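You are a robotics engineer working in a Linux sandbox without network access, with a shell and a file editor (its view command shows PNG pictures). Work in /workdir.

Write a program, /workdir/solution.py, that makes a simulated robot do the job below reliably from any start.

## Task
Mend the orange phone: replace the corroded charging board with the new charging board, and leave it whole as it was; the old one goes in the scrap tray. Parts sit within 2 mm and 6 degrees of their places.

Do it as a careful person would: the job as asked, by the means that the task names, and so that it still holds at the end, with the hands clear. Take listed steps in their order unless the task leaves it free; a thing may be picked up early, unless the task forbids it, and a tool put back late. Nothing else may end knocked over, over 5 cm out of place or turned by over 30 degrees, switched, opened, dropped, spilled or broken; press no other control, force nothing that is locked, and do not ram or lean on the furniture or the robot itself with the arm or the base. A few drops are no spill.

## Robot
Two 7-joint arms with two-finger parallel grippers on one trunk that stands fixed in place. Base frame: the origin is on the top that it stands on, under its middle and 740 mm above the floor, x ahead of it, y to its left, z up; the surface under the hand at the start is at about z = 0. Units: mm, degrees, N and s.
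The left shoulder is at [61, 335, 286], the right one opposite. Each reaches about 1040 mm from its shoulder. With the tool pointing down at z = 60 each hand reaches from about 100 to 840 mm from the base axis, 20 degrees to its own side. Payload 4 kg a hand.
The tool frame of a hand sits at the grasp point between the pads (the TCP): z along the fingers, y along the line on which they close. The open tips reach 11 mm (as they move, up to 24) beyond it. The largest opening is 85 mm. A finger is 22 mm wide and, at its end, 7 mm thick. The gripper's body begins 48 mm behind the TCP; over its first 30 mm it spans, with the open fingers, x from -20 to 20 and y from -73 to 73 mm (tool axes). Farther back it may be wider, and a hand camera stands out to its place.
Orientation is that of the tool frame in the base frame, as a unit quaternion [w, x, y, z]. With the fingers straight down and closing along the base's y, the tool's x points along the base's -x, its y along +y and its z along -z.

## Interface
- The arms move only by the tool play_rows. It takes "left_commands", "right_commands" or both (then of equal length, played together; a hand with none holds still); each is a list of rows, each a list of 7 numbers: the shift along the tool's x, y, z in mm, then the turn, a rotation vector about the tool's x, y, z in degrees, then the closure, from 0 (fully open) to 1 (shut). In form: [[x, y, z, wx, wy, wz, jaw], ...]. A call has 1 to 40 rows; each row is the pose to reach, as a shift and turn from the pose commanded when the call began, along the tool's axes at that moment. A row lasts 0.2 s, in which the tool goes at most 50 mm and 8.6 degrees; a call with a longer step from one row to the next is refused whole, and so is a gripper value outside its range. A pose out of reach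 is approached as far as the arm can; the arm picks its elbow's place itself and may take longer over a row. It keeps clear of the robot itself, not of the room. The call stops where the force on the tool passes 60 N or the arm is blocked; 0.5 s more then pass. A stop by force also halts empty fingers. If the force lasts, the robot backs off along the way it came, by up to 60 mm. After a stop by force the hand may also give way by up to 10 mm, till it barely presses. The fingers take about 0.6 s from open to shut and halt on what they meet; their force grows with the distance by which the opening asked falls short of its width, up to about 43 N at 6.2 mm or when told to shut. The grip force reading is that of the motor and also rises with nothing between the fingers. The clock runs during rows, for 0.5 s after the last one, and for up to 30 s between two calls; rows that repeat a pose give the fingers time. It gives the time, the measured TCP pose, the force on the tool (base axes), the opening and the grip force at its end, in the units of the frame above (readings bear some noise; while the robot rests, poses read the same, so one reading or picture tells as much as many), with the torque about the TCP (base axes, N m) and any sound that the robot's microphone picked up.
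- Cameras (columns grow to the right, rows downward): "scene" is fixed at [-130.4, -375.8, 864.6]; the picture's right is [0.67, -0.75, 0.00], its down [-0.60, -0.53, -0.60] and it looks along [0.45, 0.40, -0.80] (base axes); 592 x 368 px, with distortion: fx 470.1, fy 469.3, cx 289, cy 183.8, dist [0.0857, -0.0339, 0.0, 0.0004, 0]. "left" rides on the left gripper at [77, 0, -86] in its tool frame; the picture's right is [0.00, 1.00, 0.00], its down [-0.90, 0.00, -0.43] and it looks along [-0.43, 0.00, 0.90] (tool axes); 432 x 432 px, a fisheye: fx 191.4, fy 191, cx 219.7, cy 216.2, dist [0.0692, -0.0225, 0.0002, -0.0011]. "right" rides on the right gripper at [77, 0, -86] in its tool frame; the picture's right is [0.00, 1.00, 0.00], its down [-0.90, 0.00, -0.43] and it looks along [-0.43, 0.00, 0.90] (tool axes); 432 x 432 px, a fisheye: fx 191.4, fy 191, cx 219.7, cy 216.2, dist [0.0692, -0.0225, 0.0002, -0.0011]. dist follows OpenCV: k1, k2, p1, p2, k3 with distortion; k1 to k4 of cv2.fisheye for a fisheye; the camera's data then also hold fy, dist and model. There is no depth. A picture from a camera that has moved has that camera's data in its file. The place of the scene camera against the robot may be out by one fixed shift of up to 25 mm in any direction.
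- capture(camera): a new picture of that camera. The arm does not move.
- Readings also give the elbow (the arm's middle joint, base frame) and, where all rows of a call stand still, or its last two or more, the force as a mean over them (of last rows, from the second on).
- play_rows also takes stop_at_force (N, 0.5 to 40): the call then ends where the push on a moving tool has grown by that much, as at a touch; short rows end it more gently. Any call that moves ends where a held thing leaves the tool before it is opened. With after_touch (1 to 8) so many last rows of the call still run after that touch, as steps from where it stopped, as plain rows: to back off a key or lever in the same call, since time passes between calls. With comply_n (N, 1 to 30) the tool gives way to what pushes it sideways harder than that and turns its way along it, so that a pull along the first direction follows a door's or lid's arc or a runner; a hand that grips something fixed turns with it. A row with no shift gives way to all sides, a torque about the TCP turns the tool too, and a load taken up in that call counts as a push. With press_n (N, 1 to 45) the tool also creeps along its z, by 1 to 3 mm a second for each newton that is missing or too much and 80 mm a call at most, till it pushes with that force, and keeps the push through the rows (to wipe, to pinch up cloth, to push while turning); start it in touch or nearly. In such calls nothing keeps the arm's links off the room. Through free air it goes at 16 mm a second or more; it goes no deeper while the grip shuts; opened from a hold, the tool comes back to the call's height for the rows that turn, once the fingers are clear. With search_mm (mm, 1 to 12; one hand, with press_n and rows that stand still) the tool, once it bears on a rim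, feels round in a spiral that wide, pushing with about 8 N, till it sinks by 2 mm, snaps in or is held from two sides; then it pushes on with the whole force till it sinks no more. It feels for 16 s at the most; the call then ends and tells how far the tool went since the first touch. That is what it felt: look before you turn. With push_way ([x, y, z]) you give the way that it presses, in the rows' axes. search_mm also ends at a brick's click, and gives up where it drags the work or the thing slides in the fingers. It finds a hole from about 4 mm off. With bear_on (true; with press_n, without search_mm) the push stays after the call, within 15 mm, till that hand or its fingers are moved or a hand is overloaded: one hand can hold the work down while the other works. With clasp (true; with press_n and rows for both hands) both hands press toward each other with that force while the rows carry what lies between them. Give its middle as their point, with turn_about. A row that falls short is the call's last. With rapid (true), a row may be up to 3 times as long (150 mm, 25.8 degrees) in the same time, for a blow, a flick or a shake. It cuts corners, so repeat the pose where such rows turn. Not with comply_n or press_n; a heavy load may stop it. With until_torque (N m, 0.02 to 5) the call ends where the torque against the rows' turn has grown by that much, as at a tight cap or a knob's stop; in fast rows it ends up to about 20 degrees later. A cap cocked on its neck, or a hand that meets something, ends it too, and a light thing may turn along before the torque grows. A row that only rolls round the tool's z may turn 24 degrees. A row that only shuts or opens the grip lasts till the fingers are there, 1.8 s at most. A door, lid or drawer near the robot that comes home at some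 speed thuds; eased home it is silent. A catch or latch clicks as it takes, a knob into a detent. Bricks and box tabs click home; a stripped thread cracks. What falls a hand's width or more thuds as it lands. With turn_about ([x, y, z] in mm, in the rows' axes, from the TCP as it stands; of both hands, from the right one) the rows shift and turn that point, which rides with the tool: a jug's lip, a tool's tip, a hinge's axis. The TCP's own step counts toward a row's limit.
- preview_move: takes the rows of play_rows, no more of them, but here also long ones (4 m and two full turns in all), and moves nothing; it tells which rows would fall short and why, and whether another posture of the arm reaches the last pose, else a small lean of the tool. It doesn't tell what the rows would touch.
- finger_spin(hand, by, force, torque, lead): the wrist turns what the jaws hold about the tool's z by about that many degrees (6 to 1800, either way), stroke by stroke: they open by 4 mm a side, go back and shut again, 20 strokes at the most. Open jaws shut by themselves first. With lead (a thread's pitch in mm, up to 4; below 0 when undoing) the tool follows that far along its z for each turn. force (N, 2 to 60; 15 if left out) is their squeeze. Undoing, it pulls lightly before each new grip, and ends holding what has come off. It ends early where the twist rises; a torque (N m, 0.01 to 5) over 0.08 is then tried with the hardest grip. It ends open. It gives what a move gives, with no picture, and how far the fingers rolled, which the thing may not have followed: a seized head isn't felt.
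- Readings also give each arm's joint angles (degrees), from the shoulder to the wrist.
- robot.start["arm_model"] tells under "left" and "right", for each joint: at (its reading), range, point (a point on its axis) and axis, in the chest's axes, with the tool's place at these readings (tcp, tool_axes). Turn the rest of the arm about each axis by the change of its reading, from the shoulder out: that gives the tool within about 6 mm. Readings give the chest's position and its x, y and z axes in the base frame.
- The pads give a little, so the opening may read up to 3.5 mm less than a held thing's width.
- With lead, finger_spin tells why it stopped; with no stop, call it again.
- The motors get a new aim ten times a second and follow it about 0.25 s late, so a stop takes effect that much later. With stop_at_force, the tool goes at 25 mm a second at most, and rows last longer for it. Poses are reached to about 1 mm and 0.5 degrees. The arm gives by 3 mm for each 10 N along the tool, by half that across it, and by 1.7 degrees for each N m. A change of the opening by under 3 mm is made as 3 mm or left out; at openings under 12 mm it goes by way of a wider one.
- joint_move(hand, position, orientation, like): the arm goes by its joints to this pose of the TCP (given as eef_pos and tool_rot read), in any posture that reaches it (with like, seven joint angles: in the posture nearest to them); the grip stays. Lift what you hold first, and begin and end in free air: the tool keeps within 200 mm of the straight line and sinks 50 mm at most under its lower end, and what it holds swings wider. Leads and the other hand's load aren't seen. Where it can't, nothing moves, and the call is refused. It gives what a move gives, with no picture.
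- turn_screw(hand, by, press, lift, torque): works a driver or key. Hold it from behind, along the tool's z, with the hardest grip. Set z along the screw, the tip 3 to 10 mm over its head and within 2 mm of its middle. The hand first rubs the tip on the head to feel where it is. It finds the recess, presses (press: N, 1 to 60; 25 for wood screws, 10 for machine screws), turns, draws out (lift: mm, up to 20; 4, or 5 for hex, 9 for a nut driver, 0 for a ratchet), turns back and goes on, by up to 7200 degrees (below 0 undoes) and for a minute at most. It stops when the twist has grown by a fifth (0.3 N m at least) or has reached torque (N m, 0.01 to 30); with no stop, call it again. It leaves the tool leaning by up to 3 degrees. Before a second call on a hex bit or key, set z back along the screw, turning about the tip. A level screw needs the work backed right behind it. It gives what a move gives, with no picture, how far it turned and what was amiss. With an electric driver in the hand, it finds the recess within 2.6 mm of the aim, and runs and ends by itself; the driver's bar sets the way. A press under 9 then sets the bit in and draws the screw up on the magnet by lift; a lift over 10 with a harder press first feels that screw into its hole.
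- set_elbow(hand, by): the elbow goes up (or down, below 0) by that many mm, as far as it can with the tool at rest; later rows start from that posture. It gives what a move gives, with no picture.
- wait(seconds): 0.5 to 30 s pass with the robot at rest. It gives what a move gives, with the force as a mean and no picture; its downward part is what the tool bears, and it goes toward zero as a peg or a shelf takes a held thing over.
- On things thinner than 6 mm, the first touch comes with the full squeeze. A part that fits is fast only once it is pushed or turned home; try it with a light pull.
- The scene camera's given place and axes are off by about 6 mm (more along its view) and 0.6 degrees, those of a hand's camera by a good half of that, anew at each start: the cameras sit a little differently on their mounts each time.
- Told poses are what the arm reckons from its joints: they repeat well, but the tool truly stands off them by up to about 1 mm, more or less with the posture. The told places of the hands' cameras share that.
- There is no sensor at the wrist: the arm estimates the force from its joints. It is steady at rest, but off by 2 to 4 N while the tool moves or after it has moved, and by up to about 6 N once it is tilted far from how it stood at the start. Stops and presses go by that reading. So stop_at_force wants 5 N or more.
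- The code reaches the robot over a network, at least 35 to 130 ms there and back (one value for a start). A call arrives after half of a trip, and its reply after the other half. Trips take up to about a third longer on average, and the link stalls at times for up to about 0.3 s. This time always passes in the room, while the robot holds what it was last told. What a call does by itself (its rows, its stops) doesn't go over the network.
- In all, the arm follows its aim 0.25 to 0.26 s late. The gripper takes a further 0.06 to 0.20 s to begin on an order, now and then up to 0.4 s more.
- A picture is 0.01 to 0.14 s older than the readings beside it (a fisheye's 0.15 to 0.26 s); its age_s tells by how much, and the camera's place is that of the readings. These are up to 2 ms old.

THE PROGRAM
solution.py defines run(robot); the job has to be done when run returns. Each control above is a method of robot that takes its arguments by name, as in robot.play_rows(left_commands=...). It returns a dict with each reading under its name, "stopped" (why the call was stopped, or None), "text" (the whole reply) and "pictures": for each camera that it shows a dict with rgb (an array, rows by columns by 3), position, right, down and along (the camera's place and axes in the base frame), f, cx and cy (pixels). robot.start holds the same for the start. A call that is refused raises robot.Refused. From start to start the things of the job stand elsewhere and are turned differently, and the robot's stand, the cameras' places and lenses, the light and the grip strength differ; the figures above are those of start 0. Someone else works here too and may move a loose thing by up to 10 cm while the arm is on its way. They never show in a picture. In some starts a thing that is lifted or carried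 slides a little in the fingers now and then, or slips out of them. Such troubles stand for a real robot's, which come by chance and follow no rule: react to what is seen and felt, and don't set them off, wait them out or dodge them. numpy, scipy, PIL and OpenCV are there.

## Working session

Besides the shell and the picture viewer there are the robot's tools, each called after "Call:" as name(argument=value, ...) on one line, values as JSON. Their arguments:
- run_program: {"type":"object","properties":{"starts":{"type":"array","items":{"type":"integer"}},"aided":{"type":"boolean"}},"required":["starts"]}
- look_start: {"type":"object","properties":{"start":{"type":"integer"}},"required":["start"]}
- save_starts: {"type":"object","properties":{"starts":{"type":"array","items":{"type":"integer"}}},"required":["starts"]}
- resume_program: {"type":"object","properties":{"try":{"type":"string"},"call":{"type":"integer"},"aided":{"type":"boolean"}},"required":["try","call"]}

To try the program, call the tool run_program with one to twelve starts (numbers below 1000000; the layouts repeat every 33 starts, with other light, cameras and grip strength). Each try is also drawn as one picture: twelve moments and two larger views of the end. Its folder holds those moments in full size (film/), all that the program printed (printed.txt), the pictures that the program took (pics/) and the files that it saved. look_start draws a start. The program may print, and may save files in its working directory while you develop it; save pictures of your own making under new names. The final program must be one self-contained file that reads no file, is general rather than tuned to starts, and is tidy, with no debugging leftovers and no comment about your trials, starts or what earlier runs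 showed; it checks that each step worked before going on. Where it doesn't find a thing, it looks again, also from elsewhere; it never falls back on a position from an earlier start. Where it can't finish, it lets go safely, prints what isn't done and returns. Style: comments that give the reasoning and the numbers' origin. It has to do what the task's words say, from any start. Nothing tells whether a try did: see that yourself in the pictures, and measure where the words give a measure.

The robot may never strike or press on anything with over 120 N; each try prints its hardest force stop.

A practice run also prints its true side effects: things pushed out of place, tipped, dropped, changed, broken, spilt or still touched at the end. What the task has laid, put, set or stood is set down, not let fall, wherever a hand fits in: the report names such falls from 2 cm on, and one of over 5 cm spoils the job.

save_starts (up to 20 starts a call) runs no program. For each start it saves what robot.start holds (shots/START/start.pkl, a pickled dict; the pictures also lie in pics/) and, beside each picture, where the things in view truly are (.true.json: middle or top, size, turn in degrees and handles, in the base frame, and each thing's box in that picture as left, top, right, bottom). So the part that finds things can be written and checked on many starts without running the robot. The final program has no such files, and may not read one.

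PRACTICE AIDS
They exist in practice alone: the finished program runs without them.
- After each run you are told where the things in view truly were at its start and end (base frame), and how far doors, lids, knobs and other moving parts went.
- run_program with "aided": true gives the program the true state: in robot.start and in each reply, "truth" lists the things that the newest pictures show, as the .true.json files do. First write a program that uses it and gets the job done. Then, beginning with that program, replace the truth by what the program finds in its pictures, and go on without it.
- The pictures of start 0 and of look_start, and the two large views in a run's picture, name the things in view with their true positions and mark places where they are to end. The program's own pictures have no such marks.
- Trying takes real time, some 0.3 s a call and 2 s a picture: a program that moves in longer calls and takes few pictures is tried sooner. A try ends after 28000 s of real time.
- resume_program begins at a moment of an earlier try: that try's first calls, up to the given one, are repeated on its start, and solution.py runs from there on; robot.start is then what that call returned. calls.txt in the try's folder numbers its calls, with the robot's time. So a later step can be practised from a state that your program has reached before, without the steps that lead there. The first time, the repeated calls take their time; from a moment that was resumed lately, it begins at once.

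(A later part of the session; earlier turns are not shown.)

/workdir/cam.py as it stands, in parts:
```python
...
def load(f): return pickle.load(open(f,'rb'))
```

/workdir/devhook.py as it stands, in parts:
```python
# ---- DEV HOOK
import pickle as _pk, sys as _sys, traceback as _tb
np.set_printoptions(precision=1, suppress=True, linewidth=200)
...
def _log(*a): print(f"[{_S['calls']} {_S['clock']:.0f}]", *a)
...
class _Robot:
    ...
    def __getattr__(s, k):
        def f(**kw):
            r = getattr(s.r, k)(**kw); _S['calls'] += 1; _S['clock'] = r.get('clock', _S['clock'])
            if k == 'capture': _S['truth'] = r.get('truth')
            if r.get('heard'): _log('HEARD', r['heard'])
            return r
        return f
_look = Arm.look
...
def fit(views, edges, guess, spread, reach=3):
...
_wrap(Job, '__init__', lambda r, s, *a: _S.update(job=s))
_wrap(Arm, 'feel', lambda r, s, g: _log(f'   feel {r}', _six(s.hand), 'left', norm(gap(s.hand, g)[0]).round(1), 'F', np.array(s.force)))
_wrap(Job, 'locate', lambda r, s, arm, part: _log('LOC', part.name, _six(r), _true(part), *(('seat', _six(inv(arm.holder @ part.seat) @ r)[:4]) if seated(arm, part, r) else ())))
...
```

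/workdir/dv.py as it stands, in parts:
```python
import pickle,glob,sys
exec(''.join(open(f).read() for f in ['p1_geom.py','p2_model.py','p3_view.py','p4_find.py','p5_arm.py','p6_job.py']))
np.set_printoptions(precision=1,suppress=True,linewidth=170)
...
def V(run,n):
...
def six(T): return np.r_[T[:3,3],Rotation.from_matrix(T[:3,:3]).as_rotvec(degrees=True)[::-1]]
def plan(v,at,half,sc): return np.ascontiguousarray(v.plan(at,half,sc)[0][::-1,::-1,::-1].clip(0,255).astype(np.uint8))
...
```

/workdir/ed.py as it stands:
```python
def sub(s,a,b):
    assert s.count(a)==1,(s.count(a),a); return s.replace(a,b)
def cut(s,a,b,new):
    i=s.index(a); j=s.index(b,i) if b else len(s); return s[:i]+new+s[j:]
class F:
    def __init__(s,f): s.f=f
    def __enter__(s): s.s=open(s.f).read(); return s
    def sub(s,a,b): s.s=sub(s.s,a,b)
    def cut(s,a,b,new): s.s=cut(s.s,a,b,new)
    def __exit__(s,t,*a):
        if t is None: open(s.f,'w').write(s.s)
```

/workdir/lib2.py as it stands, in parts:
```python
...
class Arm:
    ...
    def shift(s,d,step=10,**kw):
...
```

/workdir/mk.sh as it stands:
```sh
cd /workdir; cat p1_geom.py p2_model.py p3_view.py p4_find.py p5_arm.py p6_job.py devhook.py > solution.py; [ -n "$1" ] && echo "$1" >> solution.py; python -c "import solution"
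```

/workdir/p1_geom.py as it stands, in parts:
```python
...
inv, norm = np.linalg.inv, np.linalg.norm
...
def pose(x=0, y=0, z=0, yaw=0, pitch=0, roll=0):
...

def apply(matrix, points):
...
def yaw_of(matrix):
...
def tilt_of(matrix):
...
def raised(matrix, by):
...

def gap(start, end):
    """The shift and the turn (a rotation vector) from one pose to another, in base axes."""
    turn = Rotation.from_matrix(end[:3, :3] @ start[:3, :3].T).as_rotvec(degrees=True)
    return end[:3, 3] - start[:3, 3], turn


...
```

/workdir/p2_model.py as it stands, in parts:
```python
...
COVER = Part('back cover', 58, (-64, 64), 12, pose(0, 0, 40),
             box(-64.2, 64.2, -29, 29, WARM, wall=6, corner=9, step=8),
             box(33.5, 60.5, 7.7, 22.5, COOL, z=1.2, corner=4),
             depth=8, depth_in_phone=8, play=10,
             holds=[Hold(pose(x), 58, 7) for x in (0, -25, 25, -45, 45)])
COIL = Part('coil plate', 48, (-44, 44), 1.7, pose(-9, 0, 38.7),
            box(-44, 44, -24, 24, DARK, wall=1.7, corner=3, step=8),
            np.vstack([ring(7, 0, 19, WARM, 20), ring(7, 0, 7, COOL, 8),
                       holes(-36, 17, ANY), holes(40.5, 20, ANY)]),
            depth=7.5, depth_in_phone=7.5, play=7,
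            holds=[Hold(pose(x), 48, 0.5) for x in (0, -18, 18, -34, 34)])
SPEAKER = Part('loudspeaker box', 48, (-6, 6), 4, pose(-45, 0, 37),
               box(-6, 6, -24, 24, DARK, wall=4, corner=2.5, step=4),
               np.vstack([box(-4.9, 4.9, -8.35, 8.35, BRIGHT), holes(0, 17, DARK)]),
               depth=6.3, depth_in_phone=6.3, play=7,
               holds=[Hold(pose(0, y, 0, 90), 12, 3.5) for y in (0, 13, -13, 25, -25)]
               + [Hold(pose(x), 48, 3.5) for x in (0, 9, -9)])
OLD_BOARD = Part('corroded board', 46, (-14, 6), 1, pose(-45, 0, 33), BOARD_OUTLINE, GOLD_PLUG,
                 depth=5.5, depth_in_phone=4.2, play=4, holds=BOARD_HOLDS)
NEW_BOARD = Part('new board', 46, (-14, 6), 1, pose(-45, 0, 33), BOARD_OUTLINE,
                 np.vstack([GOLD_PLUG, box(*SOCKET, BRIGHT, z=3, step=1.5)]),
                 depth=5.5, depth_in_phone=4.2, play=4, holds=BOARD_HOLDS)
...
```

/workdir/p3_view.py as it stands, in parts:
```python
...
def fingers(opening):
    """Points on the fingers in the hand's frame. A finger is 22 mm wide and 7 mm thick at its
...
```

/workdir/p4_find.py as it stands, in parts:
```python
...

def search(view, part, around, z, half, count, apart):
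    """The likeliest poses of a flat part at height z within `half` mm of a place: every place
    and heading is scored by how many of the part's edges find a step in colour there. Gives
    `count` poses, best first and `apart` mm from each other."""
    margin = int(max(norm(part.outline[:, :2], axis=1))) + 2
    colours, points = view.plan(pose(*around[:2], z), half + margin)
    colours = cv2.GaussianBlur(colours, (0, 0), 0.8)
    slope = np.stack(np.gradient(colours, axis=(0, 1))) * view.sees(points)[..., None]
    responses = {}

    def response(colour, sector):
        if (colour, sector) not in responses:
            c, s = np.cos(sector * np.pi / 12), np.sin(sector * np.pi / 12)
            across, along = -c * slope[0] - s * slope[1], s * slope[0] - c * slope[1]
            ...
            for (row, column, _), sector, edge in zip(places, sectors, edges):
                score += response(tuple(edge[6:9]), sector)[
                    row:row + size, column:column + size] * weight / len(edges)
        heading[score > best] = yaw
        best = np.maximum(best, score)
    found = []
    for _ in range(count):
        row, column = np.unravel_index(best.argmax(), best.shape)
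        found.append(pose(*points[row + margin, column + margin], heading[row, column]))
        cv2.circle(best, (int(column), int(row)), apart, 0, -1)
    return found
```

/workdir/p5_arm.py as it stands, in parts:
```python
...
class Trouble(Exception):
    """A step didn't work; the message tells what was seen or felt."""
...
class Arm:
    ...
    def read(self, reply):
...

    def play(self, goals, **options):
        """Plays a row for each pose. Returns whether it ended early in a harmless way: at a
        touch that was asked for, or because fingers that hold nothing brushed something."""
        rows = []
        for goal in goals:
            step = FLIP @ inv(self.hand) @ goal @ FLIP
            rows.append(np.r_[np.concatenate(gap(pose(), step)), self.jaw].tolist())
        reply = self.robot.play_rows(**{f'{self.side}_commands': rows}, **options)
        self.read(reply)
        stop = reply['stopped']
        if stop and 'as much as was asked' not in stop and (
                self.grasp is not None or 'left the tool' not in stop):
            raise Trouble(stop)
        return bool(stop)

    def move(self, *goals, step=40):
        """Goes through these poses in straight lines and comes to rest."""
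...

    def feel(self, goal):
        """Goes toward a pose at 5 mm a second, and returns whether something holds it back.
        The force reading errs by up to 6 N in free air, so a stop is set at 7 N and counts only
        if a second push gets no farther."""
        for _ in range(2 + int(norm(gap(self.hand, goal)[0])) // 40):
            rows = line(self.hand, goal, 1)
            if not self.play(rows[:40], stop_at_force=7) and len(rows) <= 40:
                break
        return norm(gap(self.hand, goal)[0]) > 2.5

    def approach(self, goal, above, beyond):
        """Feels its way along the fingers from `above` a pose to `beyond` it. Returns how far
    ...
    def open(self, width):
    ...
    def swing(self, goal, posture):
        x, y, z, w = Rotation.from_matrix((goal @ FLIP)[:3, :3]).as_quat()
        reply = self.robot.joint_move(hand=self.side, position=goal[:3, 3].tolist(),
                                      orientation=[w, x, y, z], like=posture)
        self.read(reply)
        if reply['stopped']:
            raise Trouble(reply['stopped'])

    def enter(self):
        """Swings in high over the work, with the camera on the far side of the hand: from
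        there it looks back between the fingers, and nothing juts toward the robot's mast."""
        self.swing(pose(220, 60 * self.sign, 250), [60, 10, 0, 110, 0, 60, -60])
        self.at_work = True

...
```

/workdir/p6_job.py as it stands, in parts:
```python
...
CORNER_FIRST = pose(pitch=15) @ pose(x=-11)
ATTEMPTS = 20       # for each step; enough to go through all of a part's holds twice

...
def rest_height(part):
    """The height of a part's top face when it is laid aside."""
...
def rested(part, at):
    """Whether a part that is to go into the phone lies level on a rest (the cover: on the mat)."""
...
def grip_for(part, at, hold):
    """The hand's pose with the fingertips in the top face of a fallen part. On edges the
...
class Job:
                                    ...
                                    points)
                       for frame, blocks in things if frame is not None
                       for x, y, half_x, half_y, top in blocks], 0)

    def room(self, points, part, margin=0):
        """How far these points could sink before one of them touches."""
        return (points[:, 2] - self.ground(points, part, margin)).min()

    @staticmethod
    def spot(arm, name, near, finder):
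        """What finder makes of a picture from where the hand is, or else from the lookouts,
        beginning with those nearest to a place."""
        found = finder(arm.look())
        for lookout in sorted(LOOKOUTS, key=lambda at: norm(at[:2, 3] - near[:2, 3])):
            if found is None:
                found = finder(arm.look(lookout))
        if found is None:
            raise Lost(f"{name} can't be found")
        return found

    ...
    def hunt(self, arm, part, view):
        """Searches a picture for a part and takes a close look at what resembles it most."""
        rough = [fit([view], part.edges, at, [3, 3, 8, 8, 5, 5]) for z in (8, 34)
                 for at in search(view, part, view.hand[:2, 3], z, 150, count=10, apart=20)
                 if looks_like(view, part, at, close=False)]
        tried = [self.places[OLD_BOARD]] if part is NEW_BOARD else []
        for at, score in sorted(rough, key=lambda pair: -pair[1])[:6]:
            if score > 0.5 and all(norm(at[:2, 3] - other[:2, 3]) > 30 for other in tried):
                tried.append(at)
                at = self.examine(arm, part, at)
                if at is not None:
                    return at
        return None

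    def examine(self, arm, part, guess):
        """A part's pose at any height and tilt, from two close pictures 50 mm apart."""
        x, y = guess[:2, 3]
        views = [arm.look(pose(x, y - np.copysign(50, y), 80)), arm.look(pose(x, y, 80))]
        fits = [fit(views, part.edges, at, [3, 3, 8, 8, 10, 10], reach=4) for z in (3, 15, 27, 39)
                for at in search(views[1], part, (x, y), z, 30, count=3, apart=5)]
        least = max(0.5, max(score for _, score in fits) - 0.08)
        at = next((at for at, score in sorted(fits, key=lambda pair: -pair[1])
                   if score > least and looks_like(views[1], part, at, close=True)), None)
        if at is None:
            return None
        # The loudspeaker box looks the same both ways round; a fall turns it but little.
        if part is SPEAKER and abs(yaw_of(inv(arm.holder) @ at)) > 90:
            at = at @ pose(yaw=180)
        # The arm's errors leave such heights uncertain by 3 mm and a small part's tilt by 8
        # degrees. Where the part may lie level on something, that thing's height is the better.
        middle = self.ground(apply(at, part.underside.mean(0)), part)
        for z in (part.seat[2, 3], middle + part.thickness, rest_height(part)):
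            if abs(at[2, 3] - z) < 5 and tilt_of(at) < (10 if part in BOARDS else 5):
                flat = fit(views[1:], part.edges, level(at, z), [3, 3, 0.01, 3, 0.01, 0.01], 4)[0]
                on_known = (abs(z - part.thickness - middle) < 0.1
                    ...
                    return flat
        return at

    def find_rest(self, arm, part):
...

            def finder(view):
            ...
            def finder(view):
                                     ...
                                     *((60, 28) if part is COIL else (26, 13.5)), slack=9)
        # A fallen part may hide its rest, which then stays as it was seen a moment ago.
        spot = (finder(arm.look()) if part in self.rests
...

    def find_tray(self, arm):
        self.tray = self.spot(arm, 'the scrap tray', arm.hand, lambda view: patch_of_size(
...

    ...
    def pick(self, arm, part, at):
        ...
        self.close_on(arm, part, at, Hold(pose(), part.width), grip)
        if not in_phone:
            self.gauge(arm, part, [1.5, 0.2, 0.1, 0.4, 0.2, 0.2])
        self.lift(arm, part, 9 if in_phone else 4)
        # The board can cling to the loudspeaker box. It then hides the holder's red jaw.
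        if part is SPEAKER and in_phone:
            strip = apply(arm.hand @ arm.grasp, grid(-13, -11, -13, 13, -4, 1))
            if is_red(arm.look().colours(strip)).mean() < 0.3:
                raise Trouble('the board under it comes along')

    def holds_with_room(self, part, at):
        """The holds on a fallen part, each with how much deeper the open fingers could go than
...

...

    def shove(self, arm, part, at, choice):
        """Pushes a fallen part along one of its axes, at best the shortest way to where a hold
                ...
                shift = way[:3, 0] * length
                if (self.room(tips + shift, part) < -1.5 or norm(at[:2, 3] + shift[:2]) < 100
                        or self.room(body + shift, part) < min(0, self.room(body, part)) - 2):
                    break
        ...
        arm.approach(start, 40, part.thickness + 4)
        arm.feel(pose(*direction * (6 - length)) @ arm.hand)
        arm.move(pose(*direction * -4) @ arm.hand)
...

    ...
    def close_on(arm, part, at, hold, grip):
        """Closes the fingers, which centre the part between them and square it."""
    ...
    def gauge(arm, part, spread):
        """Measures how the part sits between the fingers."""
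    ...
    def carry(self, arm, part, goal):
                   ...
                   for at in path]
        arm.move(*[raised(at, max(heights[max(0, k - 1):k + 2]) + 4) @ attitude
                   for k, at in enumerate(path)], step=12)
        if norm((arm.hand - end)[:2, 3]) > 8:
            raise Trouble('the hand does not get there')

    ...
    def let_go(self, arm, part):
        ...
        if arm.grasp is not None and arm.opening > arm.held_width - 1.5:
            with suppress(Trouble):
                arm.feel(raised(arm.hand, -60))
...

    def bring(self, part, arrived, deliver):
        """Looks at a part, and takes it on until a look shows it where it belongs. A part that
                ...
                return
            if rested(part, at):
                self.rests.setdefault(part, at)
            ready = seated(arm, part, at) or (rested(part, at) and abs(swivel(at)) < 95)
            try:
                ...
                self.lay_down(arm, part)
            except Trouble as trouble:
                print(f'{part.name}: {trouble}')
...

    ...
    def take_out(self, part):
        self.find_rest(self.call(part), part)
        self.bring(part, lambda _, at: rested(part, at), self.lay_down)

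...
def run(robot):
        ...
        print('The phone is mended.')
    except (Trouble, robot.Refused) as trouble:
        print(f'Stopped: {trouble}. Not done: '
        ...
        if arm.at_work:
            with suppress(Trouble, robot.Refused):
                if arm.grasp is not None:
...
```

View /workdir/v/t.png

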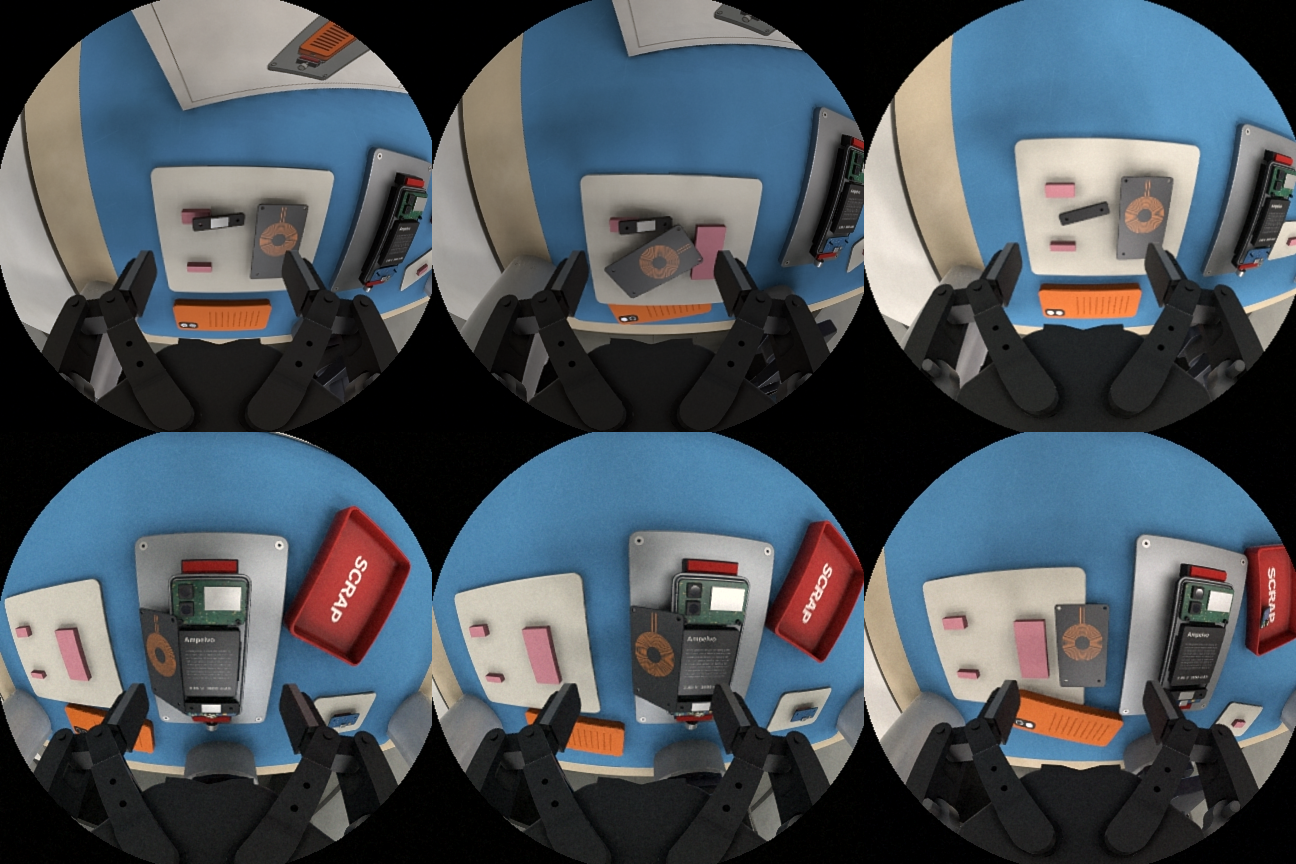

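```bash
cd /workdir && cat > trk.py <<'E'
import pickle,glob,sys,numpy as np
last={}
for f in sorted(glob.glob(f'runs/{sys.argv[1]}/*.pkl')):
    d=pickle.load(open(f,'rb'))
    for t in d['truth'] or []:
        if 'centre' in t and any(k in t['name'] for k in sys.argv[2:]):
            key=t['name']+('P' if t['name']=='parts board' and t['centre'][1]<0 else ''); c=np.r_[t['centre'],t['yaw']+90,t['tilt']]
            if key not in last or np.abs(c-last[key]).max()>2.5: print(f.split('/')[-1],d['calls'],key,c.round()); last[key]=c
E
python trk.py 042_start45 cover "parts board" | head; grep -v '^$' runs/042_start45/printed.txt | cut -c1-150 | awk '/DROP coil/{p=1} p' | grep -v "examine\|REST\|LOC" | head -60
```

```text
001_survey.pkl 7 orange back cover [187.  10.  34.   0.   0.]
001_survey.pkl 7 parts boardP [  47. -138.    7.  -14.    0.]
001_survey.pkl 7 parts board [177. 195.   7.   0.   0.]
008_spot.pkl 45 orange back cover [ 82. 132.  10.  71.   4.]
064_spot.pkl 337 orange back cover [ 77. 132.   9.  73.   4.]
068_spot.pkl 362 orange back cover [ 74. 132.   9.  75.   4.]
[213 352] DROP coil plate [178. 113.  42.] T(177,112,6 y1 t0)
coil plate: injected
[223 367] TRY 0 at [177. 112.   7.   1.  -0.  -0.] #47 3:0 0:-5 1:-5 2:-5
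[230 386]    feel True [136.6 111.3  26.3   0.2  15.1   0.1] left 6.7 F [ 1.4 -0.6  3.9]
[235 391]    feel True [136.4 110.5  28.3   0.6  15.1  -0.7] left 3.9 F [1.2 1.  1.8]
coil plate: it doesn't come free
[238 396]    feel True [136.9 111.   28.1   0.7  14.9   0. ] left 59.8 F [1.7 1.  1.8]
[248 412] TRY 0 at [177. 111.   7.  -0.  -0.  -0.] #51 3:0 0:-5 1:-5 2:-5
[257 433]    feel True [137.1 112.1  26.3  -0.3  15.1   0.2] left 6.7 F [-0.5 -0.5  3.9]
[262 439]    feel True [137.5 111.4  28.2  -0.2  14.9  -0.3] left 3.9 F [-0.3  0.7  2.1]
coil plate: it doesn't come free
[265 443]    feel True [138.1 112.2  28.3  -0.1  15.1  -0.2] left 60.1 F [0.5 1.3 2.3]
[275 458] TRY 0 at [178. 109.   7.  -2.  -0.  -0.] #55 0:0 2:0 3:0 4:0
[284 479]    feel True [171.8 110.5  27.9  -1.7  15.3   0.1] left 8.3 F [-0.8  0.3  2.9]
coil plate: the fingers closed to 45.1 mm
[298 498] TRY 1 at [178. 110.   7.  -2.  -1.  -1.] #59 2:0 3:0 4:0 0:-3
[304 515]    feel True [138.3 111.9  27.1  -1.6  14.8  -0.9] left 7.4 F [ 1.3 -0.4  3.6]
coil plate: the fingers closed to 45.5 mm
[318 534] TRY 2 at [178. 110.   7.  -2.  -0.  -0.] #63 3:0 4:0 2:-3 0:-5
[325 553]    feel True [137.  112.3  26.4  -2.4  15.3   0.5] left 6.6 F [0.  0.4 1.8]
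[330 559]    feel True [137.4 111.6  29.1  -2.3  15.4   0. ] left 3.4 F [0.7 0.8 0.5]
coil plate: it doesn't come free
[333 563]    feel True [137.  112.4  28.1  -2.3  14.9   0.1] left 59.0 F [1.  0.2 3.4]
[343 578] TRY 2 at [177. 109.   6.  -5.   0.  -0.] #67 4:0 2:-1 0:-4 1:-6
[350 596]    feel True [204.9 107.5  26.5  -4.8  14.9   0.7] left 7.6 F [1.1 1.  1.3]
[355 602]    feel True [205.1 106.9  29.6  -4.8  15.3   0.1] left 2.6 F [0.7 1.9 1. ]
coil plate: it doesn't come free
[358 608]    feel True [205.9 107.6  28.1  -4.7  14.9   0.6] left 58.5 F [0.7 1.4 1.1]
[368 622] TRY 2 at [177. 108.   6.  -2.   0.  10.] #71 0:-4 1:-4 2:-4 3:-4
[378 644]    feel True [231.7 105.9  30.7  -2.5 -14.9  -0.3] left 5.5 F [1.1 1.1 0.4]
[379 650]    feel False [205.8 105.7  31.   -2.5 -14.9  -0.3] left 1.3 F [ 1.4  0.6 -0.9]
[380 651] SHOVE True [211. 107.  31.  -3. -15.  -0.]
coil plate: it had to be pushed to where there is more room
[390 667] TRY 3 at [158. 100.   6.  -0.   0.  10.] #75 0:-9 1:-9 2:-9 3:-9
[390 667] SHOVE False [130. 160. 151.   0.   0.   0.]
[403 692]    feel True [119.7  95.3  36.6   0.8  15.    9.3] left 17.9 F [0.  0.4 2.5]
coil plate: the fingers are stopped before they reach it
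[413 707] TRY 4 at [157. 101.   5.  -0.   1.   8.] #79 1:-8 3:-8 0:-9 2:-9
[413 707] SHOVE False [130. 159. 150.  -0.   0.   0.]
[433 740]    feel True [188.2  96.3  36.1   1.   14.6   8.1] left 19.0 F [1.1 0.6 1.9]
coil plate: the fingers are stopped before they reach it
[443 755] TRY 5 at [157. 101.   5.  -0.   1.   8.] #83 1:-8 3:-8 0:-9 2:-9
[443 755] SHOVE False [130. 160. 150.  -0.   0.   0.]
[449 772]    feel True [136.5  96.3  36.1   0.9  14.8   7.7] left 18.6 F [1.3 0.8 1.8]
coil plate: the fingers are stopped before they reach it
[459 787] TRY 6 at [157. 100.   5.   0.   1.   7.] #87 0:-8 1:-8 2:-8 3:-8
[459 787] SHOVE False [130. 160. 151.   0.   0.   0.]
[471 810]    feel True [135.9  97.2  35.3   1.   14.7   6.9] left 17.5 F [0.6 0.5 2.5]
coil plate: the fingers are stopped before they reach it
[481 826] TRY 7 at [157. 101.   5.  -0.   1.   8.] #91 0:-9 1:-9 3:-9 2:-10
[481 826] SHOVE False [130. 160. 150.   0.   0.   0.]
[493 849]    feel True [119.2  96.7  36.1   0.7  15.    8.2] left 18.5 F [0.5 1.4 1.6]
coil plate: the fingers are stopped before they reach it
[503 863] TRY 8 at [157. 101.   5.  -0.   1.   8.] #95 0:-8 1:-8 3:-8 2:-9
[503 863] SHOVE False [130. 160. 150.   0.   0.  -0.]
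[510 881]    feel True [171.8  97.   35.8   0.7  14.8   7.7] left 18.2 F [1.3 0.  1.7]
coil plate: the fingers are stopped before they reach it
[520 897] TRY 9 at [157. 101.   5.   0.   1.   8.] #99 0:-8 1:-8 3:-8 2:-9
[520 897] SHOVE False [130. 160. 151.  -0.   0.   0.]
[531 919]    feel True [187.8  96.8  35.7   0.9  14.8   7.5] left 18.4 F [0.  1.3 1.2]
```

```bash
cd /workdir && grep -v '^$' runs/042_start45/printed.txt | cut -c1-170 | sed -n 4,16p; sed -n 24,46p runs/042_start45/calls.txt | tr '\n' ';'
```

```text
[18 35] LOC back cover [186.3   9.5  39.7  -0.2   0.   -0. ] T(187,10,34 y0 t0) seat [-0.4  0.2 -0.  -0.1]
[34 56]    feel False [186.1   9.6  50.3  -0.1  -0.1   0. ] left 0.5 F [0.2 0.  0.2]
[36 59] HEARD pop
[36 59] PICK back cover [  0.2   0.  -10.7  -0.   -0.    0. ] w 58.1 depth 8.4
[41 66] DROP back cover [ 85. 128.  47.] T(82,132,10 y71 t4)
back cover: injected
[49 79]    examine #10 back cover [ 81.7 130.7  14.6  70.9  -3.8  -3.2] [ 81.7 132.2  12.   72.7   0.    0. ]
[49 79] LOC back cover [ 81.7 132.2  12.   72.7   0.    0. ] T(82,132,10 y71 t4)
[51 83] REST coil plate [177.3 159.6  14.7   0. ]
[53 85]    confirm #12 score 0.98 d [ 0.3  0.2  0.  -0.  -0.  -0. ]
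[53 85] LOC coil plate [178.    9.5  38.4  -0.1  -0.   -0. ] T(178,10,38 y0 t0) seat [ 0.3  0.2  0.  -0. ]
[57 92]    feel False [177.9  10.1  52.3  -0.3   0.   -0.2] left 0.7 F [-0.8  0.5 -0.1]
[61 97]    feel False [177.7   9.6  61.1  -0.3   0.   -0.2] left 0.5 F [ 0.   0.3 -0.9]
24 42.4 s play_rows;25 43.5 s play_rows;26 44.7 s play_rows;27 45.9 s play_rows;28 47.1 s play_rows;29 48.2 s play_rows;30 49.4 s play_rows;31 50.6 s play_rows;32 51.8 s play_rows;33 53.0 s play_rows;34 56.1 s play_rows;35 57.5 s play_rows;36 59.3 s play_rows;37 63.7 s play_rows;38 64.7 s play_rows;39 66.5 s play_rows;40 66.5 s capture;41 66.6 s capture;42 67.8 s play_rows;43 68.9 s play_rows;44 70.7 s play_rows;45 70.8 s capture;46 77.7 s play_rows;
```

```bash
cd /workdir && python - <<'E'
import json,glob,numpy as np
R=[]
for f in sorted(glob.glob('shots/*/pics/*scene*.true.json')):
    T=json.load(open(f)); T=T if isinstance(T,list) else T.get('things',T)
    for t in T:
        if t['name']=='leaflet': R.append(t)
print(R[0]); print(len(R)); print(sorted((t.get('centre') or t.get('middle'))[0] for t in R)); print([ (t.get('centre') or t.get('middle'))[1] for t in R])
E
```

```text
{'name': 'leaflet', 'centre': [437.0, 94.0, 133.0], 'size': [420.0, 193.0, 265.0], 'yaw': -91.0, 'tilt': 0, 'foot_top_z': [0.0, 265.0], 'box': [203, 5, 406, 228]}
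36
[416.0, 431.0, 432.0, 436.0, 437.0, 437.0, 437.0, 438.0, 440.0, 447.0, 449.0, 449.0, 450.0, 456.0, 464.0, 464.0, 466.0, 466.0, 468.0, 471.0, 474.0, 474.0, 474.0, 474.0, 474.0, 474.0, 476.0, 478.0, 478.0, 480.0, 481.0, 482.0, 482.0, 482.0, 483.0, 493.0]
[94.0, -48.0, -3.0, -135.0, -110.0, -94.0, 15.0, -141.0, 44.0, -128.0, -90.0, -63.0, -70.0, -114.0, -27.0, -53.0, -22.0, -112.0, 42.0, 38.0, -26.0, -173.0, -65.0, -155.0, -126.0, -39.0, 13.0, 94.0, -48.0, -70.0, -110.0, -124.0, -150.0, -113.0, -77.0, -60.0]
```

View /workdir/start0/pics/000_scene.png

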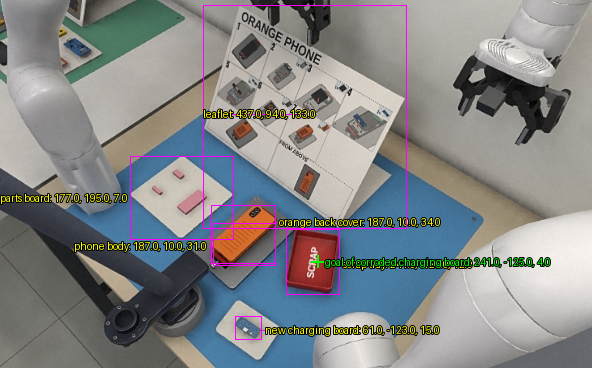

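```bash
cd /workdir && python - <<'E'
from ed import F
with F('p4_find.py') as f:
    f.cut("def search(","    margin =",'''def search(view, part, plane, half, count, apart):
    """The likeliest poses of a flat part in a plane, within `half` mm of its origin: every place
    and heading is scored by how many of the part's edges find a step in colour there. Gives
    `count` poses, best first and `apart` mm from each other."""
''')
    f.sub("view.plan(pose(*around[:2], z), half + margin)","view.plan(plane, half + margin)")
    f.sub("found.append(pose(*points[row + margin, column + margin], heading[row, column]))","found.append(plane @ pose(row - half, column - half, 0, heading[row, column]))")
with F('p5_arm.py') as f:
    f.sub("""        reply = self.robot.play_rows(**{f'{self.side}_commands': rows}, **options)
        self.read(reply)
        stop = reply['stopped']
""","""        stop = self.order(self.robot.play_rows, **{f'{self.side}_commands': rows}, **options)
""")
    f.sub('''    def play(self, goals, **options):''','''    def order(self, control, **arguments):
        """Calls one of the robot's controls. Returns why it stopped early, if it did."""
        try:
            reply = control(**arguments)
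        except self.robot.Refused as refusal:
            raise Trouble(refusal) from None
        self.read(reply)
        return reply['stopped']

    def play(self, goals, **options):''')
    f.cut("        reply = self.robot.joint_move","    def enter","""        stop = self.order(self.robot.joint_move, hand=self.side, position=goal[:3, 3].tolist(),
                          orientation=[w, x, y, z], like=posture)
        if stop:
            raise Trouble(stop)

""")
    f.sub("def feel(self, goal):","def feel(self, goal, force=7):")
    f.sub("stop_at_force=7)","stop_at_force=force)")
with F('p6_job.py') as f:
    f.sub("search(view, part, view.hand[:2, 3], z, 150, count=10, apart=20)","search(view, part, pose(*view.hand[:2, 3], z), 150, count=10, apart=20)")
    f.cut("        fits = [fit(views, part.edges, at, [3, 3, 8, 8, 10, 10]","        least =","""        fits = [fit(views, part.edges, at, [3, 3, 8, 8, 10, 10], reach=4)
                for z in (3, 15, 27, 39) for lean in LEANS
                for at in search(views[1], part, pose(x, y, z) @ lean, 30, count=2, apart=5)]
""")
    f.sub("ATTEMPTS = 20 ","""# A fit finds its way from some 20 degrees off, so these tilts cover a part that leans by up to 50.
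LEANS = [pose()] + [pose(yaw=yaw) @ pose(pitch=33) for yaw in range(0, 360, 45)]
ATTEMPTS = 20 """)
    f.cut("        # A fallen part may hide its rest","    def find_tray","""        known = self.rests.get(part)
        spot = (self.spot(arm, f'a place for the {part.name}', arm.hand, finder) if known is None
                else finder(arm.look()))
        # A fallen part may hide its rest; then a like rest, 59 mm away, must not be taken for it.
        if known is None or (spot is not None and distance(spot, known) < 45):
            yaw = yaw_of(spot) if part is COVER else (yaw_of(spot) + 45) % 90 - 45
            self.rests[part] = pose(*spot[:2, 3], rest_height(part), yaw)

""")
    f.cut("        if not in_phone:\n            self.gauge","        # The board can cling","""        if not in_phone:
            self.gauge(arm, part, [1.5, 0.2, 0.1, 0.4, 0.2, 0.2])
        elif part is COVER:     # its clips are meant to resist
            arm.move(raised(arm.hand, 12), step=3)
        elif arm.feel(raised(arm.hand, 9)):
            raise Trouble("it doesn't come off its pins")
""")
    f.cut("    def holds_with_room","    def shove",'''    def finger_room(self, part, at, hold, *openings):
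        """How much deeper than they must the fingers could go at all of these openings."""
        tips = np.vstack([fingers(hold.width + opening) for opening in openings])
        return self.room(apply(grip_for(part, at, hold) @ pose(z=-hold.bite), tips), part, margin=1)

    def holds_with_room(self, part, at):
        """The holds on a fallen part, each with the room for the fingers from open to closed
        (counted up to 0), the roomiest first."""
        rooms = [min(0, round(self.finger_room(part, at, hold, 7, -2))) for hold in part.holds]
        return sorted(zip(part.holds, rooms), key=lambda pair: -pair[1])

    def retrieve(self, arm, part, at, failures):
        """Takes up a fallen part, after each failure by another hold, or else pushes it to a
        better place."""
        ranked = self.holds_with_room(part, at)
        # Its height is uncertain, so a hold is worth a try even if it seems to lack 2 mm.
        holds = [hold for hold, room in ranked if room >= -2]
        if (not holds or failures % 4 == 3) and self.shove(arm, part, at, failures // 4):
            raise Trouble('it had to be pushed to where there is more room')
        holds = holds or [hold for hold, _ in ranked]
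        hold = holds[failures % len(holds)]
        grip = grip_for(part, at, hold)
        # The fingers go down till they touch, unless they would then close on a rest as well.
        outer, inner = (self.finger_room(part, at, hold, opening) for opening in (7, -2))
        depth = part.depth + 5 if outer < inner + 1.5 else min(part.depth + 3, hold.bite + inner)
        arm.open(hold.width + 7)
        reached = arm.approach(grip, 40, depth)
        if reached < -5:
            raise Trouble('the fingers are stopped before they reach it')
        if reached < depth - 2.5:
            arm.move(arm.hand @ pose(z=-1), step=1.1)     # so that they bear on what it lies on
        self.close_on(arm, part, at, hold, grip)

''')
    f.sub("""                if (self.room(tips + shift, part) < -1.5 or norm(at[:2, 3] + shift[:2]) < 100
""","""                x, y = at[:2, 3] + shift[:2]    # neither to the mast nor to the leaflet
                if (self.room(tips + shift, part) < -1.5 or np.hypot(x, y) < 100 or x > 265
""")
    f.sub("arm.feel(pose(*direction * (6 - length)) @ arm.hand)","arm.feel(pose(*direction * (6 - length)) @ arm.hand, force=15)    # the tips rub, too")
    f.cut("    @staticmethod\n    def lift","    @staticmethod\n    def gauge","")
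    f.sub("""        arm.move(*[raised(at, max(""","""        arm.move(raised(arm.hand, 4), step=2)
        arm.move(*[raised(at, max(""") if False else None
    f.sub("        self.bring(part, lambda _, at: rested(part, at), self.lay_down)","""        self.bring(part, lambda _, at: rested(part, at) and distance(at, self.rests[part]) < 8,
                   self.lay_down)""")
    f.sub("""            if rested(part, at):
                self.rests.setdefault(part, at)
""","""            if rested(part, at) and part is not COVER and (
                    part not in self.rests or distance(at, self.rests[part]) > 30):
                self.rests[part] = at       # its rest is new to the robot or has been moved
""")
    f.sub("except (Trouble, robot.Refused) as trouble:","except Trouble as trouble:")
    f.sub("with suppress(Trouble, robot.Refused):","with suppress(Trouble):")
    f.sub("key=lambda at: norm(at[:2, 3] - near[:2, 3]))","key=lambda at: distance(at, near))")
    f.sub("norm(at[:2, 3] - other[:2, 3]) > 30","distance(at, other) > 30")
    f.sub("norm((arm.hand - end)[:2, 3]) > 8","distance(arm.hand, end) > 8")
with F('p1_geom.py') as f:
    f.sub("def gap(",'''def distance(one, other):
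    """How far two poses are apart as seen from above."""
    return norm(one[:2, 3] - other[:2, 3])


def gap(''')
with F('devhook.py') as f:
    f.sub("            return r\n","""            if k == 'play_rows' and re.search('short|reach|limit', r['text']): _log('TEXT', r['text'][:260].replace('\\n', ' '))
            return r
""")
    f.sub("import pickle as _pk,","import re, pickle as _pk,")
    f.sub("lambda r, s, g: _log(f'   feel","lambda r, s, g, *a: _log(f'   feel")
E
cat > y6.py <<'E'
from dv import *
import time
class A:
    def __init__(s,vs): s.vs=list(vs); s.holder=vs[0].d['holder']
    def look(s,g=None): return s.vs.pop(0)
TN={'oran':COVER,'coil':COIL,'loud':SPEAKER,'corr':OLD_BOARD,'new ':NEW_BOARD}
def job(v):
    j=Job.__new__(Job); d=v.d; j.holder=d['holder']; j.tray=d['tray']; j.rests={TN[k]:a for k,a in d['rests'].items()}; j.places={TN[k]:a for k,a in d['places'].items()}; return j
def ex(run,n,key,part=None):
    vs=[V(run,n-1),V(run,n)]; t=time.time(); r=job(vs[1]).examine(A(vs),part or TN[key],vs[1].hand)
    T=[(t['centre'],t['yaw']+90,t['tilt']) for t in vs[1].d['truth'] if t['name'][:4]==key]
    print(run,n,None if r is None else (six(r),round(tilt_of(r))),T,round(time.time()-t,1),'s')
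if __name__=='__main__':
    ex('042_start43',21,'coil'); ex('042_start43',25,'coil'); ex('042_start43',10,'oran'); ex('042_start48',85,'corr'); ex('042_start48',89,'corr'); ex('042_start45',25,'corr'); ex('042_start44',46,'new ');ex('042_start44',29,'loud')
E
python y6.py
```

```text
042_start43 21 (array([180.4,  51.4,  26.1,  -0.5,  -0.1, -36.4]), 36) [([180.0, 51.0, 25.0], -1.0, 36)] 17.0 s
042_start43 25 (array([181.4,  51. ,  27.1,  -0.4,  -0.5, -36.9]), 37) [([180.0, 51.0, 25.0], -1.0, 36)] 15.4 s
042_start43 10 (array([141.8,  72. ,  26.9,  27.1,  -5.4, -22.8]), 23) [([142.0, 71.0, 23.0], 24.0, 30)] 12.3 s
042_start48 85 (array([148.7, -51.9,  34.3,   7.1,  42.8,  -6. ]), 43) [([146.0, -51.0, 37.0], 8.0, 42)] 8.4 s
042_start48 89 (array([149. , -51.6,  33.7,   1.1,  54.6,  -1.4]), 55) [([148.0, -51.0, 37.0], 0.0, 35)] 8.5 s
042_start45 25 (array([226.8, -91.5,  15.4,   4.3,   0.6,  26.6]), 27) [([224.0, -92.0, 17.0], 3.0, 28)] 8.6 s
042_start44 46 (array([ 138.1, -166.5,   14. ,    0.7,   -0. ,   -0. ]), 0) [([135.0, -167.0, 15.0], 1.0, 0)] 9.9 s
042_start44 29 (array([166.2,  44.7,   8.4,  -2.2,   0.3,  10.8]), 11) [([165.0, 45.0, 5.0], 0.0, 7)] 9.0 s
```

```bash
cd /workdir && python - <<'E'
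from ed import F
with F('p6_job.py') as f:
    f.cut("        arm.move(*[raised(at, max(heights","        if distance(arm.hand, end)","""        path = [raised(at, max(heights[max(0, k - 1):k + 2]) + 4) @ attitude
                for k, at in enumerate(path)]
        arm.move(raised(arm.hand, max(0, path[0][2, 3] - arm.hand[2, 3])), *path, step=12)
""")
E
sh mk.sh "ATTEMPTS=20; SEED=1; MOST=1; INJECT={'oran':.4,'coil':.6,'loud':.5,'corr':.5,'new ':.5}"
```

```text
(no output)
```

Call:
run_program(starts=[43,45,46,47], aided=true)

```text
start 43: the program ran to its end; ended at 186 s after 76 calls; force stops 0; side effects: none; picture: runs/043_start43/film.png
truly, at the start (base frame, mm): new charging board middle [87.0, -158.0, 15.0], turned -90.0 degrees; phone body middle [187.0, 10.0, 31.0], turned -90.0 degrees; orange back cover middle [187.0, 10.0, 34.0], turned -90.0 degrees; scrap tray top [245.0, -115.0, 4.0], turned 157.0 degrees; leaflet middle [482.0, -3.0, 133.0], turned -98.0 degrees; scrap tray middle [245.0, -115.0, 12.0], turned 157.0 degrees; parts board middle [177.0, 195.0, 7.0], turned -90.0 degrees
truly, at the end (base frame, mm): rugged phone battery middle [184.0, 10.0, 32.0], turned -90.0 degrees; new charging board middle [87.0, -158.0, 15.0], turned -90.0 degrees; loudspeaker box middle [142.0, 10.0, 35.0], turned -89.0 degrees; coil plate middle [177.0, 9.0, 39.0], turned -92.0 degrees; phone body middle [187.0, 10.0, 31.0], turned -90.0 degrees; orange back cover middle [56.0, 162.0, 6.0], turned -2.0 degrees; corroded charging board middle [138.0, 10.0, 34.0], turned -89.0 degrees; scrap tray top [245.0, -115.0, 4.0], turned 157.0 degrees; parts board middle [177.0, 196.0, 7.0], turned -90.0 degrees; scrap tray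 middle [245.0, -115.0, 12.0], turned 157.0 degrees; leaflet middle [482.0, -3.0, 133.0], turned -98.0 degrees

start 45: the program ran to its end; ended at 1041 s after 515 calls; force stops 0; side effects: none; picture: runs/043_start45/film.png
truly, at the start (base frame, mm): new charging board middle [47.0, -138.0, 15.0], turned -104.0 degrees; phone body middle [187.0, 10.0, 31.0], turned -90.0 degrees; orange back cover middle [187.0, 10.0, 34.0], turned -90.0 degrees; scrap tray top [247.0, -109.0, 4.0], turned -161.0 degrees; leaflet middle [481.0, -110.0, 133.0], turned -92.0 degrees; scrap tray middle [247.0, -109.0, 12.0], turned -161.0 degrees; parts board middle [177.0, 195.0, 7.0], turned -90.0 degrees
truly, at the end (base frame, mm): rugged phone battery middle [184.0, 10.0, 32.0], turned -90.0 degrees; new charging board middle [138.0, 11.0, 34.0], turned -90.0 degrees; loudspeaker box middle [142.0, 10.0, 35.0], turned -90.0 degrees; coil plate middle [178.0, 10.0, 38.0], turned -90.0 degrees; phone body middle [187.0, 10.0, 31.0], turned -90.0 degrees; orange back cover middle [187.0, 10.0, 34.0], turned -90.0 degrees; corroded charging board middle [242.0, -107.0, 6.0], turned -90.0 degrees; scrap tray top [247.0, -108.0, 4.0], turned -161.0 degrees; leaflet middle [481.0, -110.0, 133.0], turned -92.0 degrees; parts board middle [177.0, 195.0, 7.0], turned -90.0 degrees; scrap tray middle [247.0, -108.0, 12.0], turned -161.0 degrees

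start 46: the program ran to its end; ended at 1499 s after 670 calls; force stops 0; side effects: none; picture: runs/043_start46/film.png
truly, at the start (base frame, mm): new charging board middle [76.0, -177.0, 15.0], turned -75.0 degrees; phone body middle [187.0, -40.0, 31.0], turned -90.0 degrees; orange back cover middle [187.0, -40.0, 34.0], turned -90.0 degrees; scrap tray top [241.0, -170.0, 4.0], turned -21.0 degrees; leaflet middle [480.0, -94.0, 133.0], turned -79.0 degrees
truly, at the end (base frame, mm): rugged phone battery middle [184.0, -40.0, 32.0], turned -90.0 degrees; new charging board middle [137.0, -40.0, 34.0], turned -90.0 degrees; loudspeaker box middle [142.0, -41.0, 35.0], turned -90.0 degrees; coil plate middle [96.0, 37.0, 7.0], turned -89.0 degrees; phone body middle [187.0, -40.0, 31.0], turned -90.0 degrees; orange back cover middle [54.0, 167.0, 6.0], turned 0.0 degrees; corroded charging board middle [237.0, -169.0, 6.0], turned -90.0 degrees; scrap tray top [241.0, -170.0, 4.0], turned -21.0 degrees; leaflet middle [480.0, -94.0, 133.0], turned -79.0 degrees; scrap tray middle [241.0, -170.0, 12.0], turned -21.0 degrees; parts board middle [178.0, 148.0, 7.0], turned -91.0 degrees

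start 47: the program ran to its end; ended at 622 s after 316 calls; force stops 0; side effects: none; picture: runs/043_start47/film.png
truly, at the start (base frame, mm): new charging board middle [99.0, -203.0, 15.0], turned -65.0 degrees; phone body middle [187.0, -40.0, 31.0], turned -90.0 degrees; orange back cover middle [187.0, -40.0, 34.0], turned -90.0 degrees; scrap tray top [237.0, -215.0, 4.0], turned -90.0 degrees; leaflet middle [440.0, 15.0, 133.0], turned -77.0 degrees
truly, at the end (base frame, mm): rugged phone battery middle [184.0, -40.0, 32.0], turned -90.0 degrees; new charging board middle [138.0, -40.0, 34.0], turned -90.0 degrees; loudspeaker box middle [141.0, -39.0, 35.0], turned -90.0 degrees; coil plate middle [178.0, -39.0, 38.0], turned -90.0 degrees; phone body middle [187.0, -40.0, 31.0], turned -90.0 degrees; orange back cover middle [187.0, -40.0, 34.0], turned -90.0 degrees; corroded charging board middle [227.0, -201.0, 6.0], turned -90.0 degrees; scrap tray top [237.0, -215.0, 4.0], turned -90.0 degrees; scrap tray middle [237.0, -215.0, 12.0], turned -90.0 degrees; leaflet middle [440.0, 15.0, 133.0], turned -77.0 degrees; parts board middle [177.0, 143.0, 7.0], turned -90.0 degrees; parts board middle [99.0, -203.0, 7.0], turned -65.0 degrees
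```

```bash
cd /workdir && python rec.py 043 0; grep -h TEXT runs/043*/printed.txt | head -5
```

```text
== 043_start43 FAIL [76 186] END 1 drops
    @29 back cover [142 62 69] T(144,67,20 y19 t31) 
        0 at [143 69 24 20 -2 -24] #11 2:0 3:0 4:0 0:-8 T(144,67,20 y19 t31) GOT 58 Stopped: the coil plate can't be found
== 043_start45 OK [515 1041] END 4 drops
    @29 back cover [92 121 47] T(88,121,12 y65 t10) 
        0 at [89 120 17 66 -3 -4] #11 0:0 1:0 2:0 3:0 T(88,121,12 y65 t10) GOT 58
    @204 coil plate [178 122 42] T(180,114,6 y1 t0) 
        0 at [180 113 7 1 -0 -0] #44 3:-1 4:-4 0:-5 1:-5 T(180,114,6 y1 t0) closed to 44.8 mm 
        1 at [180 114 7 1 -0 -0] #48 3:-1 4:-4 0:-5 1:-5 T(180,115,6 y1 t0) closed to 44.8 mm 
        2 at [181 114 7 1 -0 -0] #52 3:-1 4:-4 0:-5 1:-5 T(180,115,6 y1 t0) closed to 45.9 mm 
        3 at [181 114 7 1 -0 -0] #56 3:-1 4:-4 0:-5 1:-5 T(180,115,6 y1 t0) SHOVE True [214 115 31 1 -15 0]  
        4 at [161 114 7 1 -0 -0] #60 1:0 3:0 0:-5 2:-5 T(160,114,6 y1 t0) closed to 45.1 mm 
        ...        6 at [162 109 7 4 -0 10] #68 4:0 2:-1 0:-3 1:-4 T(161,110,6 y4 t10) GOT 48
    @364 coil plate [190 108 47] T(164,111,6 y6 t0) 
        0 at [165 111 7 6 -0 -0] #72 1:0 3:0 0:-1 2:-5 T(164,111,6 y6 t0) closed to 45.1 mm 
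        1 at [165 108 7 9 -0 8] #76 2:0 4:0 0:-2 1:-5 T(164,109,6 y9 t9) GOT 48
    @456 back cover [107 102 54] T(109,93,14 y50 t5) 
        0 at [110 92 18 50 0 -0] #87 0:0 2:0 4:0 1:-11 T(109,93,14 y50 t5) GOT 58
== 043_start46 FAIL [670 1498] END 6 drops
    @70 loudspeaker box [152 -2 65] T(153,32,9 y0 t16) 
        0 at [152 32 11 0 -1 -16] #18 0:0 1:0 2:0 4:0 T(153,32,9 y0 t16) GOT 12
    @153 new board [115 -94 55] T(125,-108,10 y-9 t18) 
        0 at [128 -107 7 -8 4 17] #36 0:0 2:0 1:-1 7:-2 T(125,-108,10 y-9 t18) GOT 9
    @179 new board [96 -143 51] T(107,-142,6 y3 t15) 
        0 at [110 -141 4 4 12 -4] #40 0:0 1:0 2:-1 8:-2 T(107,-142,6 y3 t15) GOT 9
    @266 coil plate [177 -12 62] T(179,36,7 y1 t14) 
        0 at [179 36 9 0 -0 -11] #54 0:-3 1:-3 2:-3 3:-3 T(179,36,7 y1 t14) SHOVE True [183 35 28 1 -15 -0]  
        1 at [128 36 9 0 -0 -12] #58 3:0 0:-3 2:-3 4:-3 T(128,36,7 y0 t14) closed to 45.2 mm 
        2 at [128 37 9 -1 -0 -11] #62 3:0 0:-3 1:-3 2:-3 T(128,37,7 y-1 t14) closed to 46.0 mm 
        3 at [128 37 8 -1 0 -11] #66 3:0 0:-3 1:-3 2:-3 T(128,37,7 y-1 t14) SHOVE True [161 36 28 -2 -15 -0]  
        4 at [107 38 8 -0 1 -12] #70 1:0 3:0 0:-4 2:-4 T(107,38,6 y0 t14) GOT 48
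    @ SLIP coil plate:  
        0 at [100 37 8 3 0 -15] #74 0:0 1:0 3:0 2:-5 T(100,37,7 y3 t14) closed to 44.8 mm 
        1 at [99 38 7 3 1 -14] #78 3:0 0:-1 1:-1 2:-6 T(100,37,7 y3 t14) closed to 44.8 mm 
        2 at [100 37 9 4 4 -15] #82 0:0 1:0 3:0 2:-6 T(100,37,7 y3 t14) are stopped before they reach it 
        3 at [99 37 7 3 0 -15] #86 0:-1 1:-1 3:-1 2:-6 T(100,37,7 y3 t14) SHOVE True [78 36 72 2 15 -0]  
        4 at [100 37 9 3 -1 -12] #90 0:0 1:0 3:0 2:-3 T(100,37,7 y3 t14) GOT 48
    @ SLIP coil plate:  
        0 at [96 37 8 0 0 -15] #94 0:0 1:0 3:0 2:-5 T(96,37,7 y0 t14) closed to 44.8 mm 
        1 at [96 37 9 0 0 -15] #98 0:0 1:0 3:0 2:-5 T(96,37,7 y0 t14) closed to 45.2 mm 
        2 at [95 37 8 0 1 -14] #102 0:0 1:0 3:0 2:-5 T(96,37,7 y0 t14) are stopped before they reach it 
        3 at [95 37 8 1 1 -14] #106 1:0 3:0 0:-1 2:-6 T(96,37,7 y0 t14) SHOVE True [73 36 72 1 15 0]  
        4 at [95 36 7 0 1 -14] #110 1:0 3:0 0:-1 2:-6 T(96,37,7 y0 t14) are stopped before they reach it 
        ... 2:-6 T(96,36,7 y0 t14) closed to 44.8 mm Stopped: the coil plate doesn't get to its place
== 043_start47 OK [316 622] END 4 drops
    @30 back cover [131 46 64] T(132,51,18 y35 t2) 
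        0 at [132 50 22 35 0 6] #11 0:0 2:0 4:0 1:-4 T(132,51,18 y35 t2) GOT 58
    @177 loudspeaker box [189 123 43] T(188,119,17 y-2 t0) 
        0 at [188 119 19 -1 -0 0] #42 0:0 1:0 2:0 3:0 T(188,119,17 y-2 t0) GOT 12
13 of 15
[48 111] TEXT clock: 110.9 left_eef_pos: [379.7, 330.2, 329.6] left_tool_rot: [-0.001, -0.705, 0.709, -0.001] left_force: [1.0, -1.0, 0.5] left_moment: [0.09, 0.2, -0.11] left_grip_width: 85.1 left_grip_force: 0.1 left_joint angles: [-12.7, 2.2, -12.8, 100.2, 0.4, 77.7, 90.
[52 122] TEXT clock: 121.5 left_eef_pos: [379.8, 330.1, 329.6] left_tool_rot: [-0.001, -0.705, 0.709, -0.001] left_force: [1.1, -0.9, 0.5] left_moment: [0.09, 0.22, -0.11] left_grip_width: 85.1 left_grip_force: 0.1 left_joint angles: [-12.7, 2.2, -12.8, 100.2, 0.4, 77.7, 90
[53 122] TEXT clock: 122.3 left_eef_pos: [379.8, 330.1, 329.6] left_tool_rot: [-0.001, -0.705, 0.709, -0.001] left_force: [1.1, -1.0, 0.4] left_moment: [0.1, 0.22, -0.11] left_grip_width: 85.1 left_grip_force: 0.1 left_joint angles: [-12.7, 2.2, -12.8, 100.2, 0.4, 77.7, 90.
[55 123] TEXT clock: 123.3 left_eef_pos: [379.8, 330.1, 329.6] left_tool_rot: [-0.001, -0.705, 0.709, -0.001] left_force: [1.2, -0.9, 0.4] left_moment: [0.08, 0.22, -0.11] left_grip_width: 85.1 left_grip_force: 0.1 left_joint angles: [-12.7, 2.2, -12.8, 100.2, 0.4, 77.7, 90
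[57 124] TEXT clock: 124.5 left_eef_pos: [379.7, 330.1, 329.6] left_tool_rot: [-0.001, -0.705, 0.709, -0.001] left_force: [1.1, -0.9, 0.5] left_moment: [0.09, 0.22, -0.11] left_grip_width: 85.1 left_grip_force: 0.0 left_joint angles: [-12.7, 2.2, -12.8, 100.2, 0.4, 77.7, 90
```

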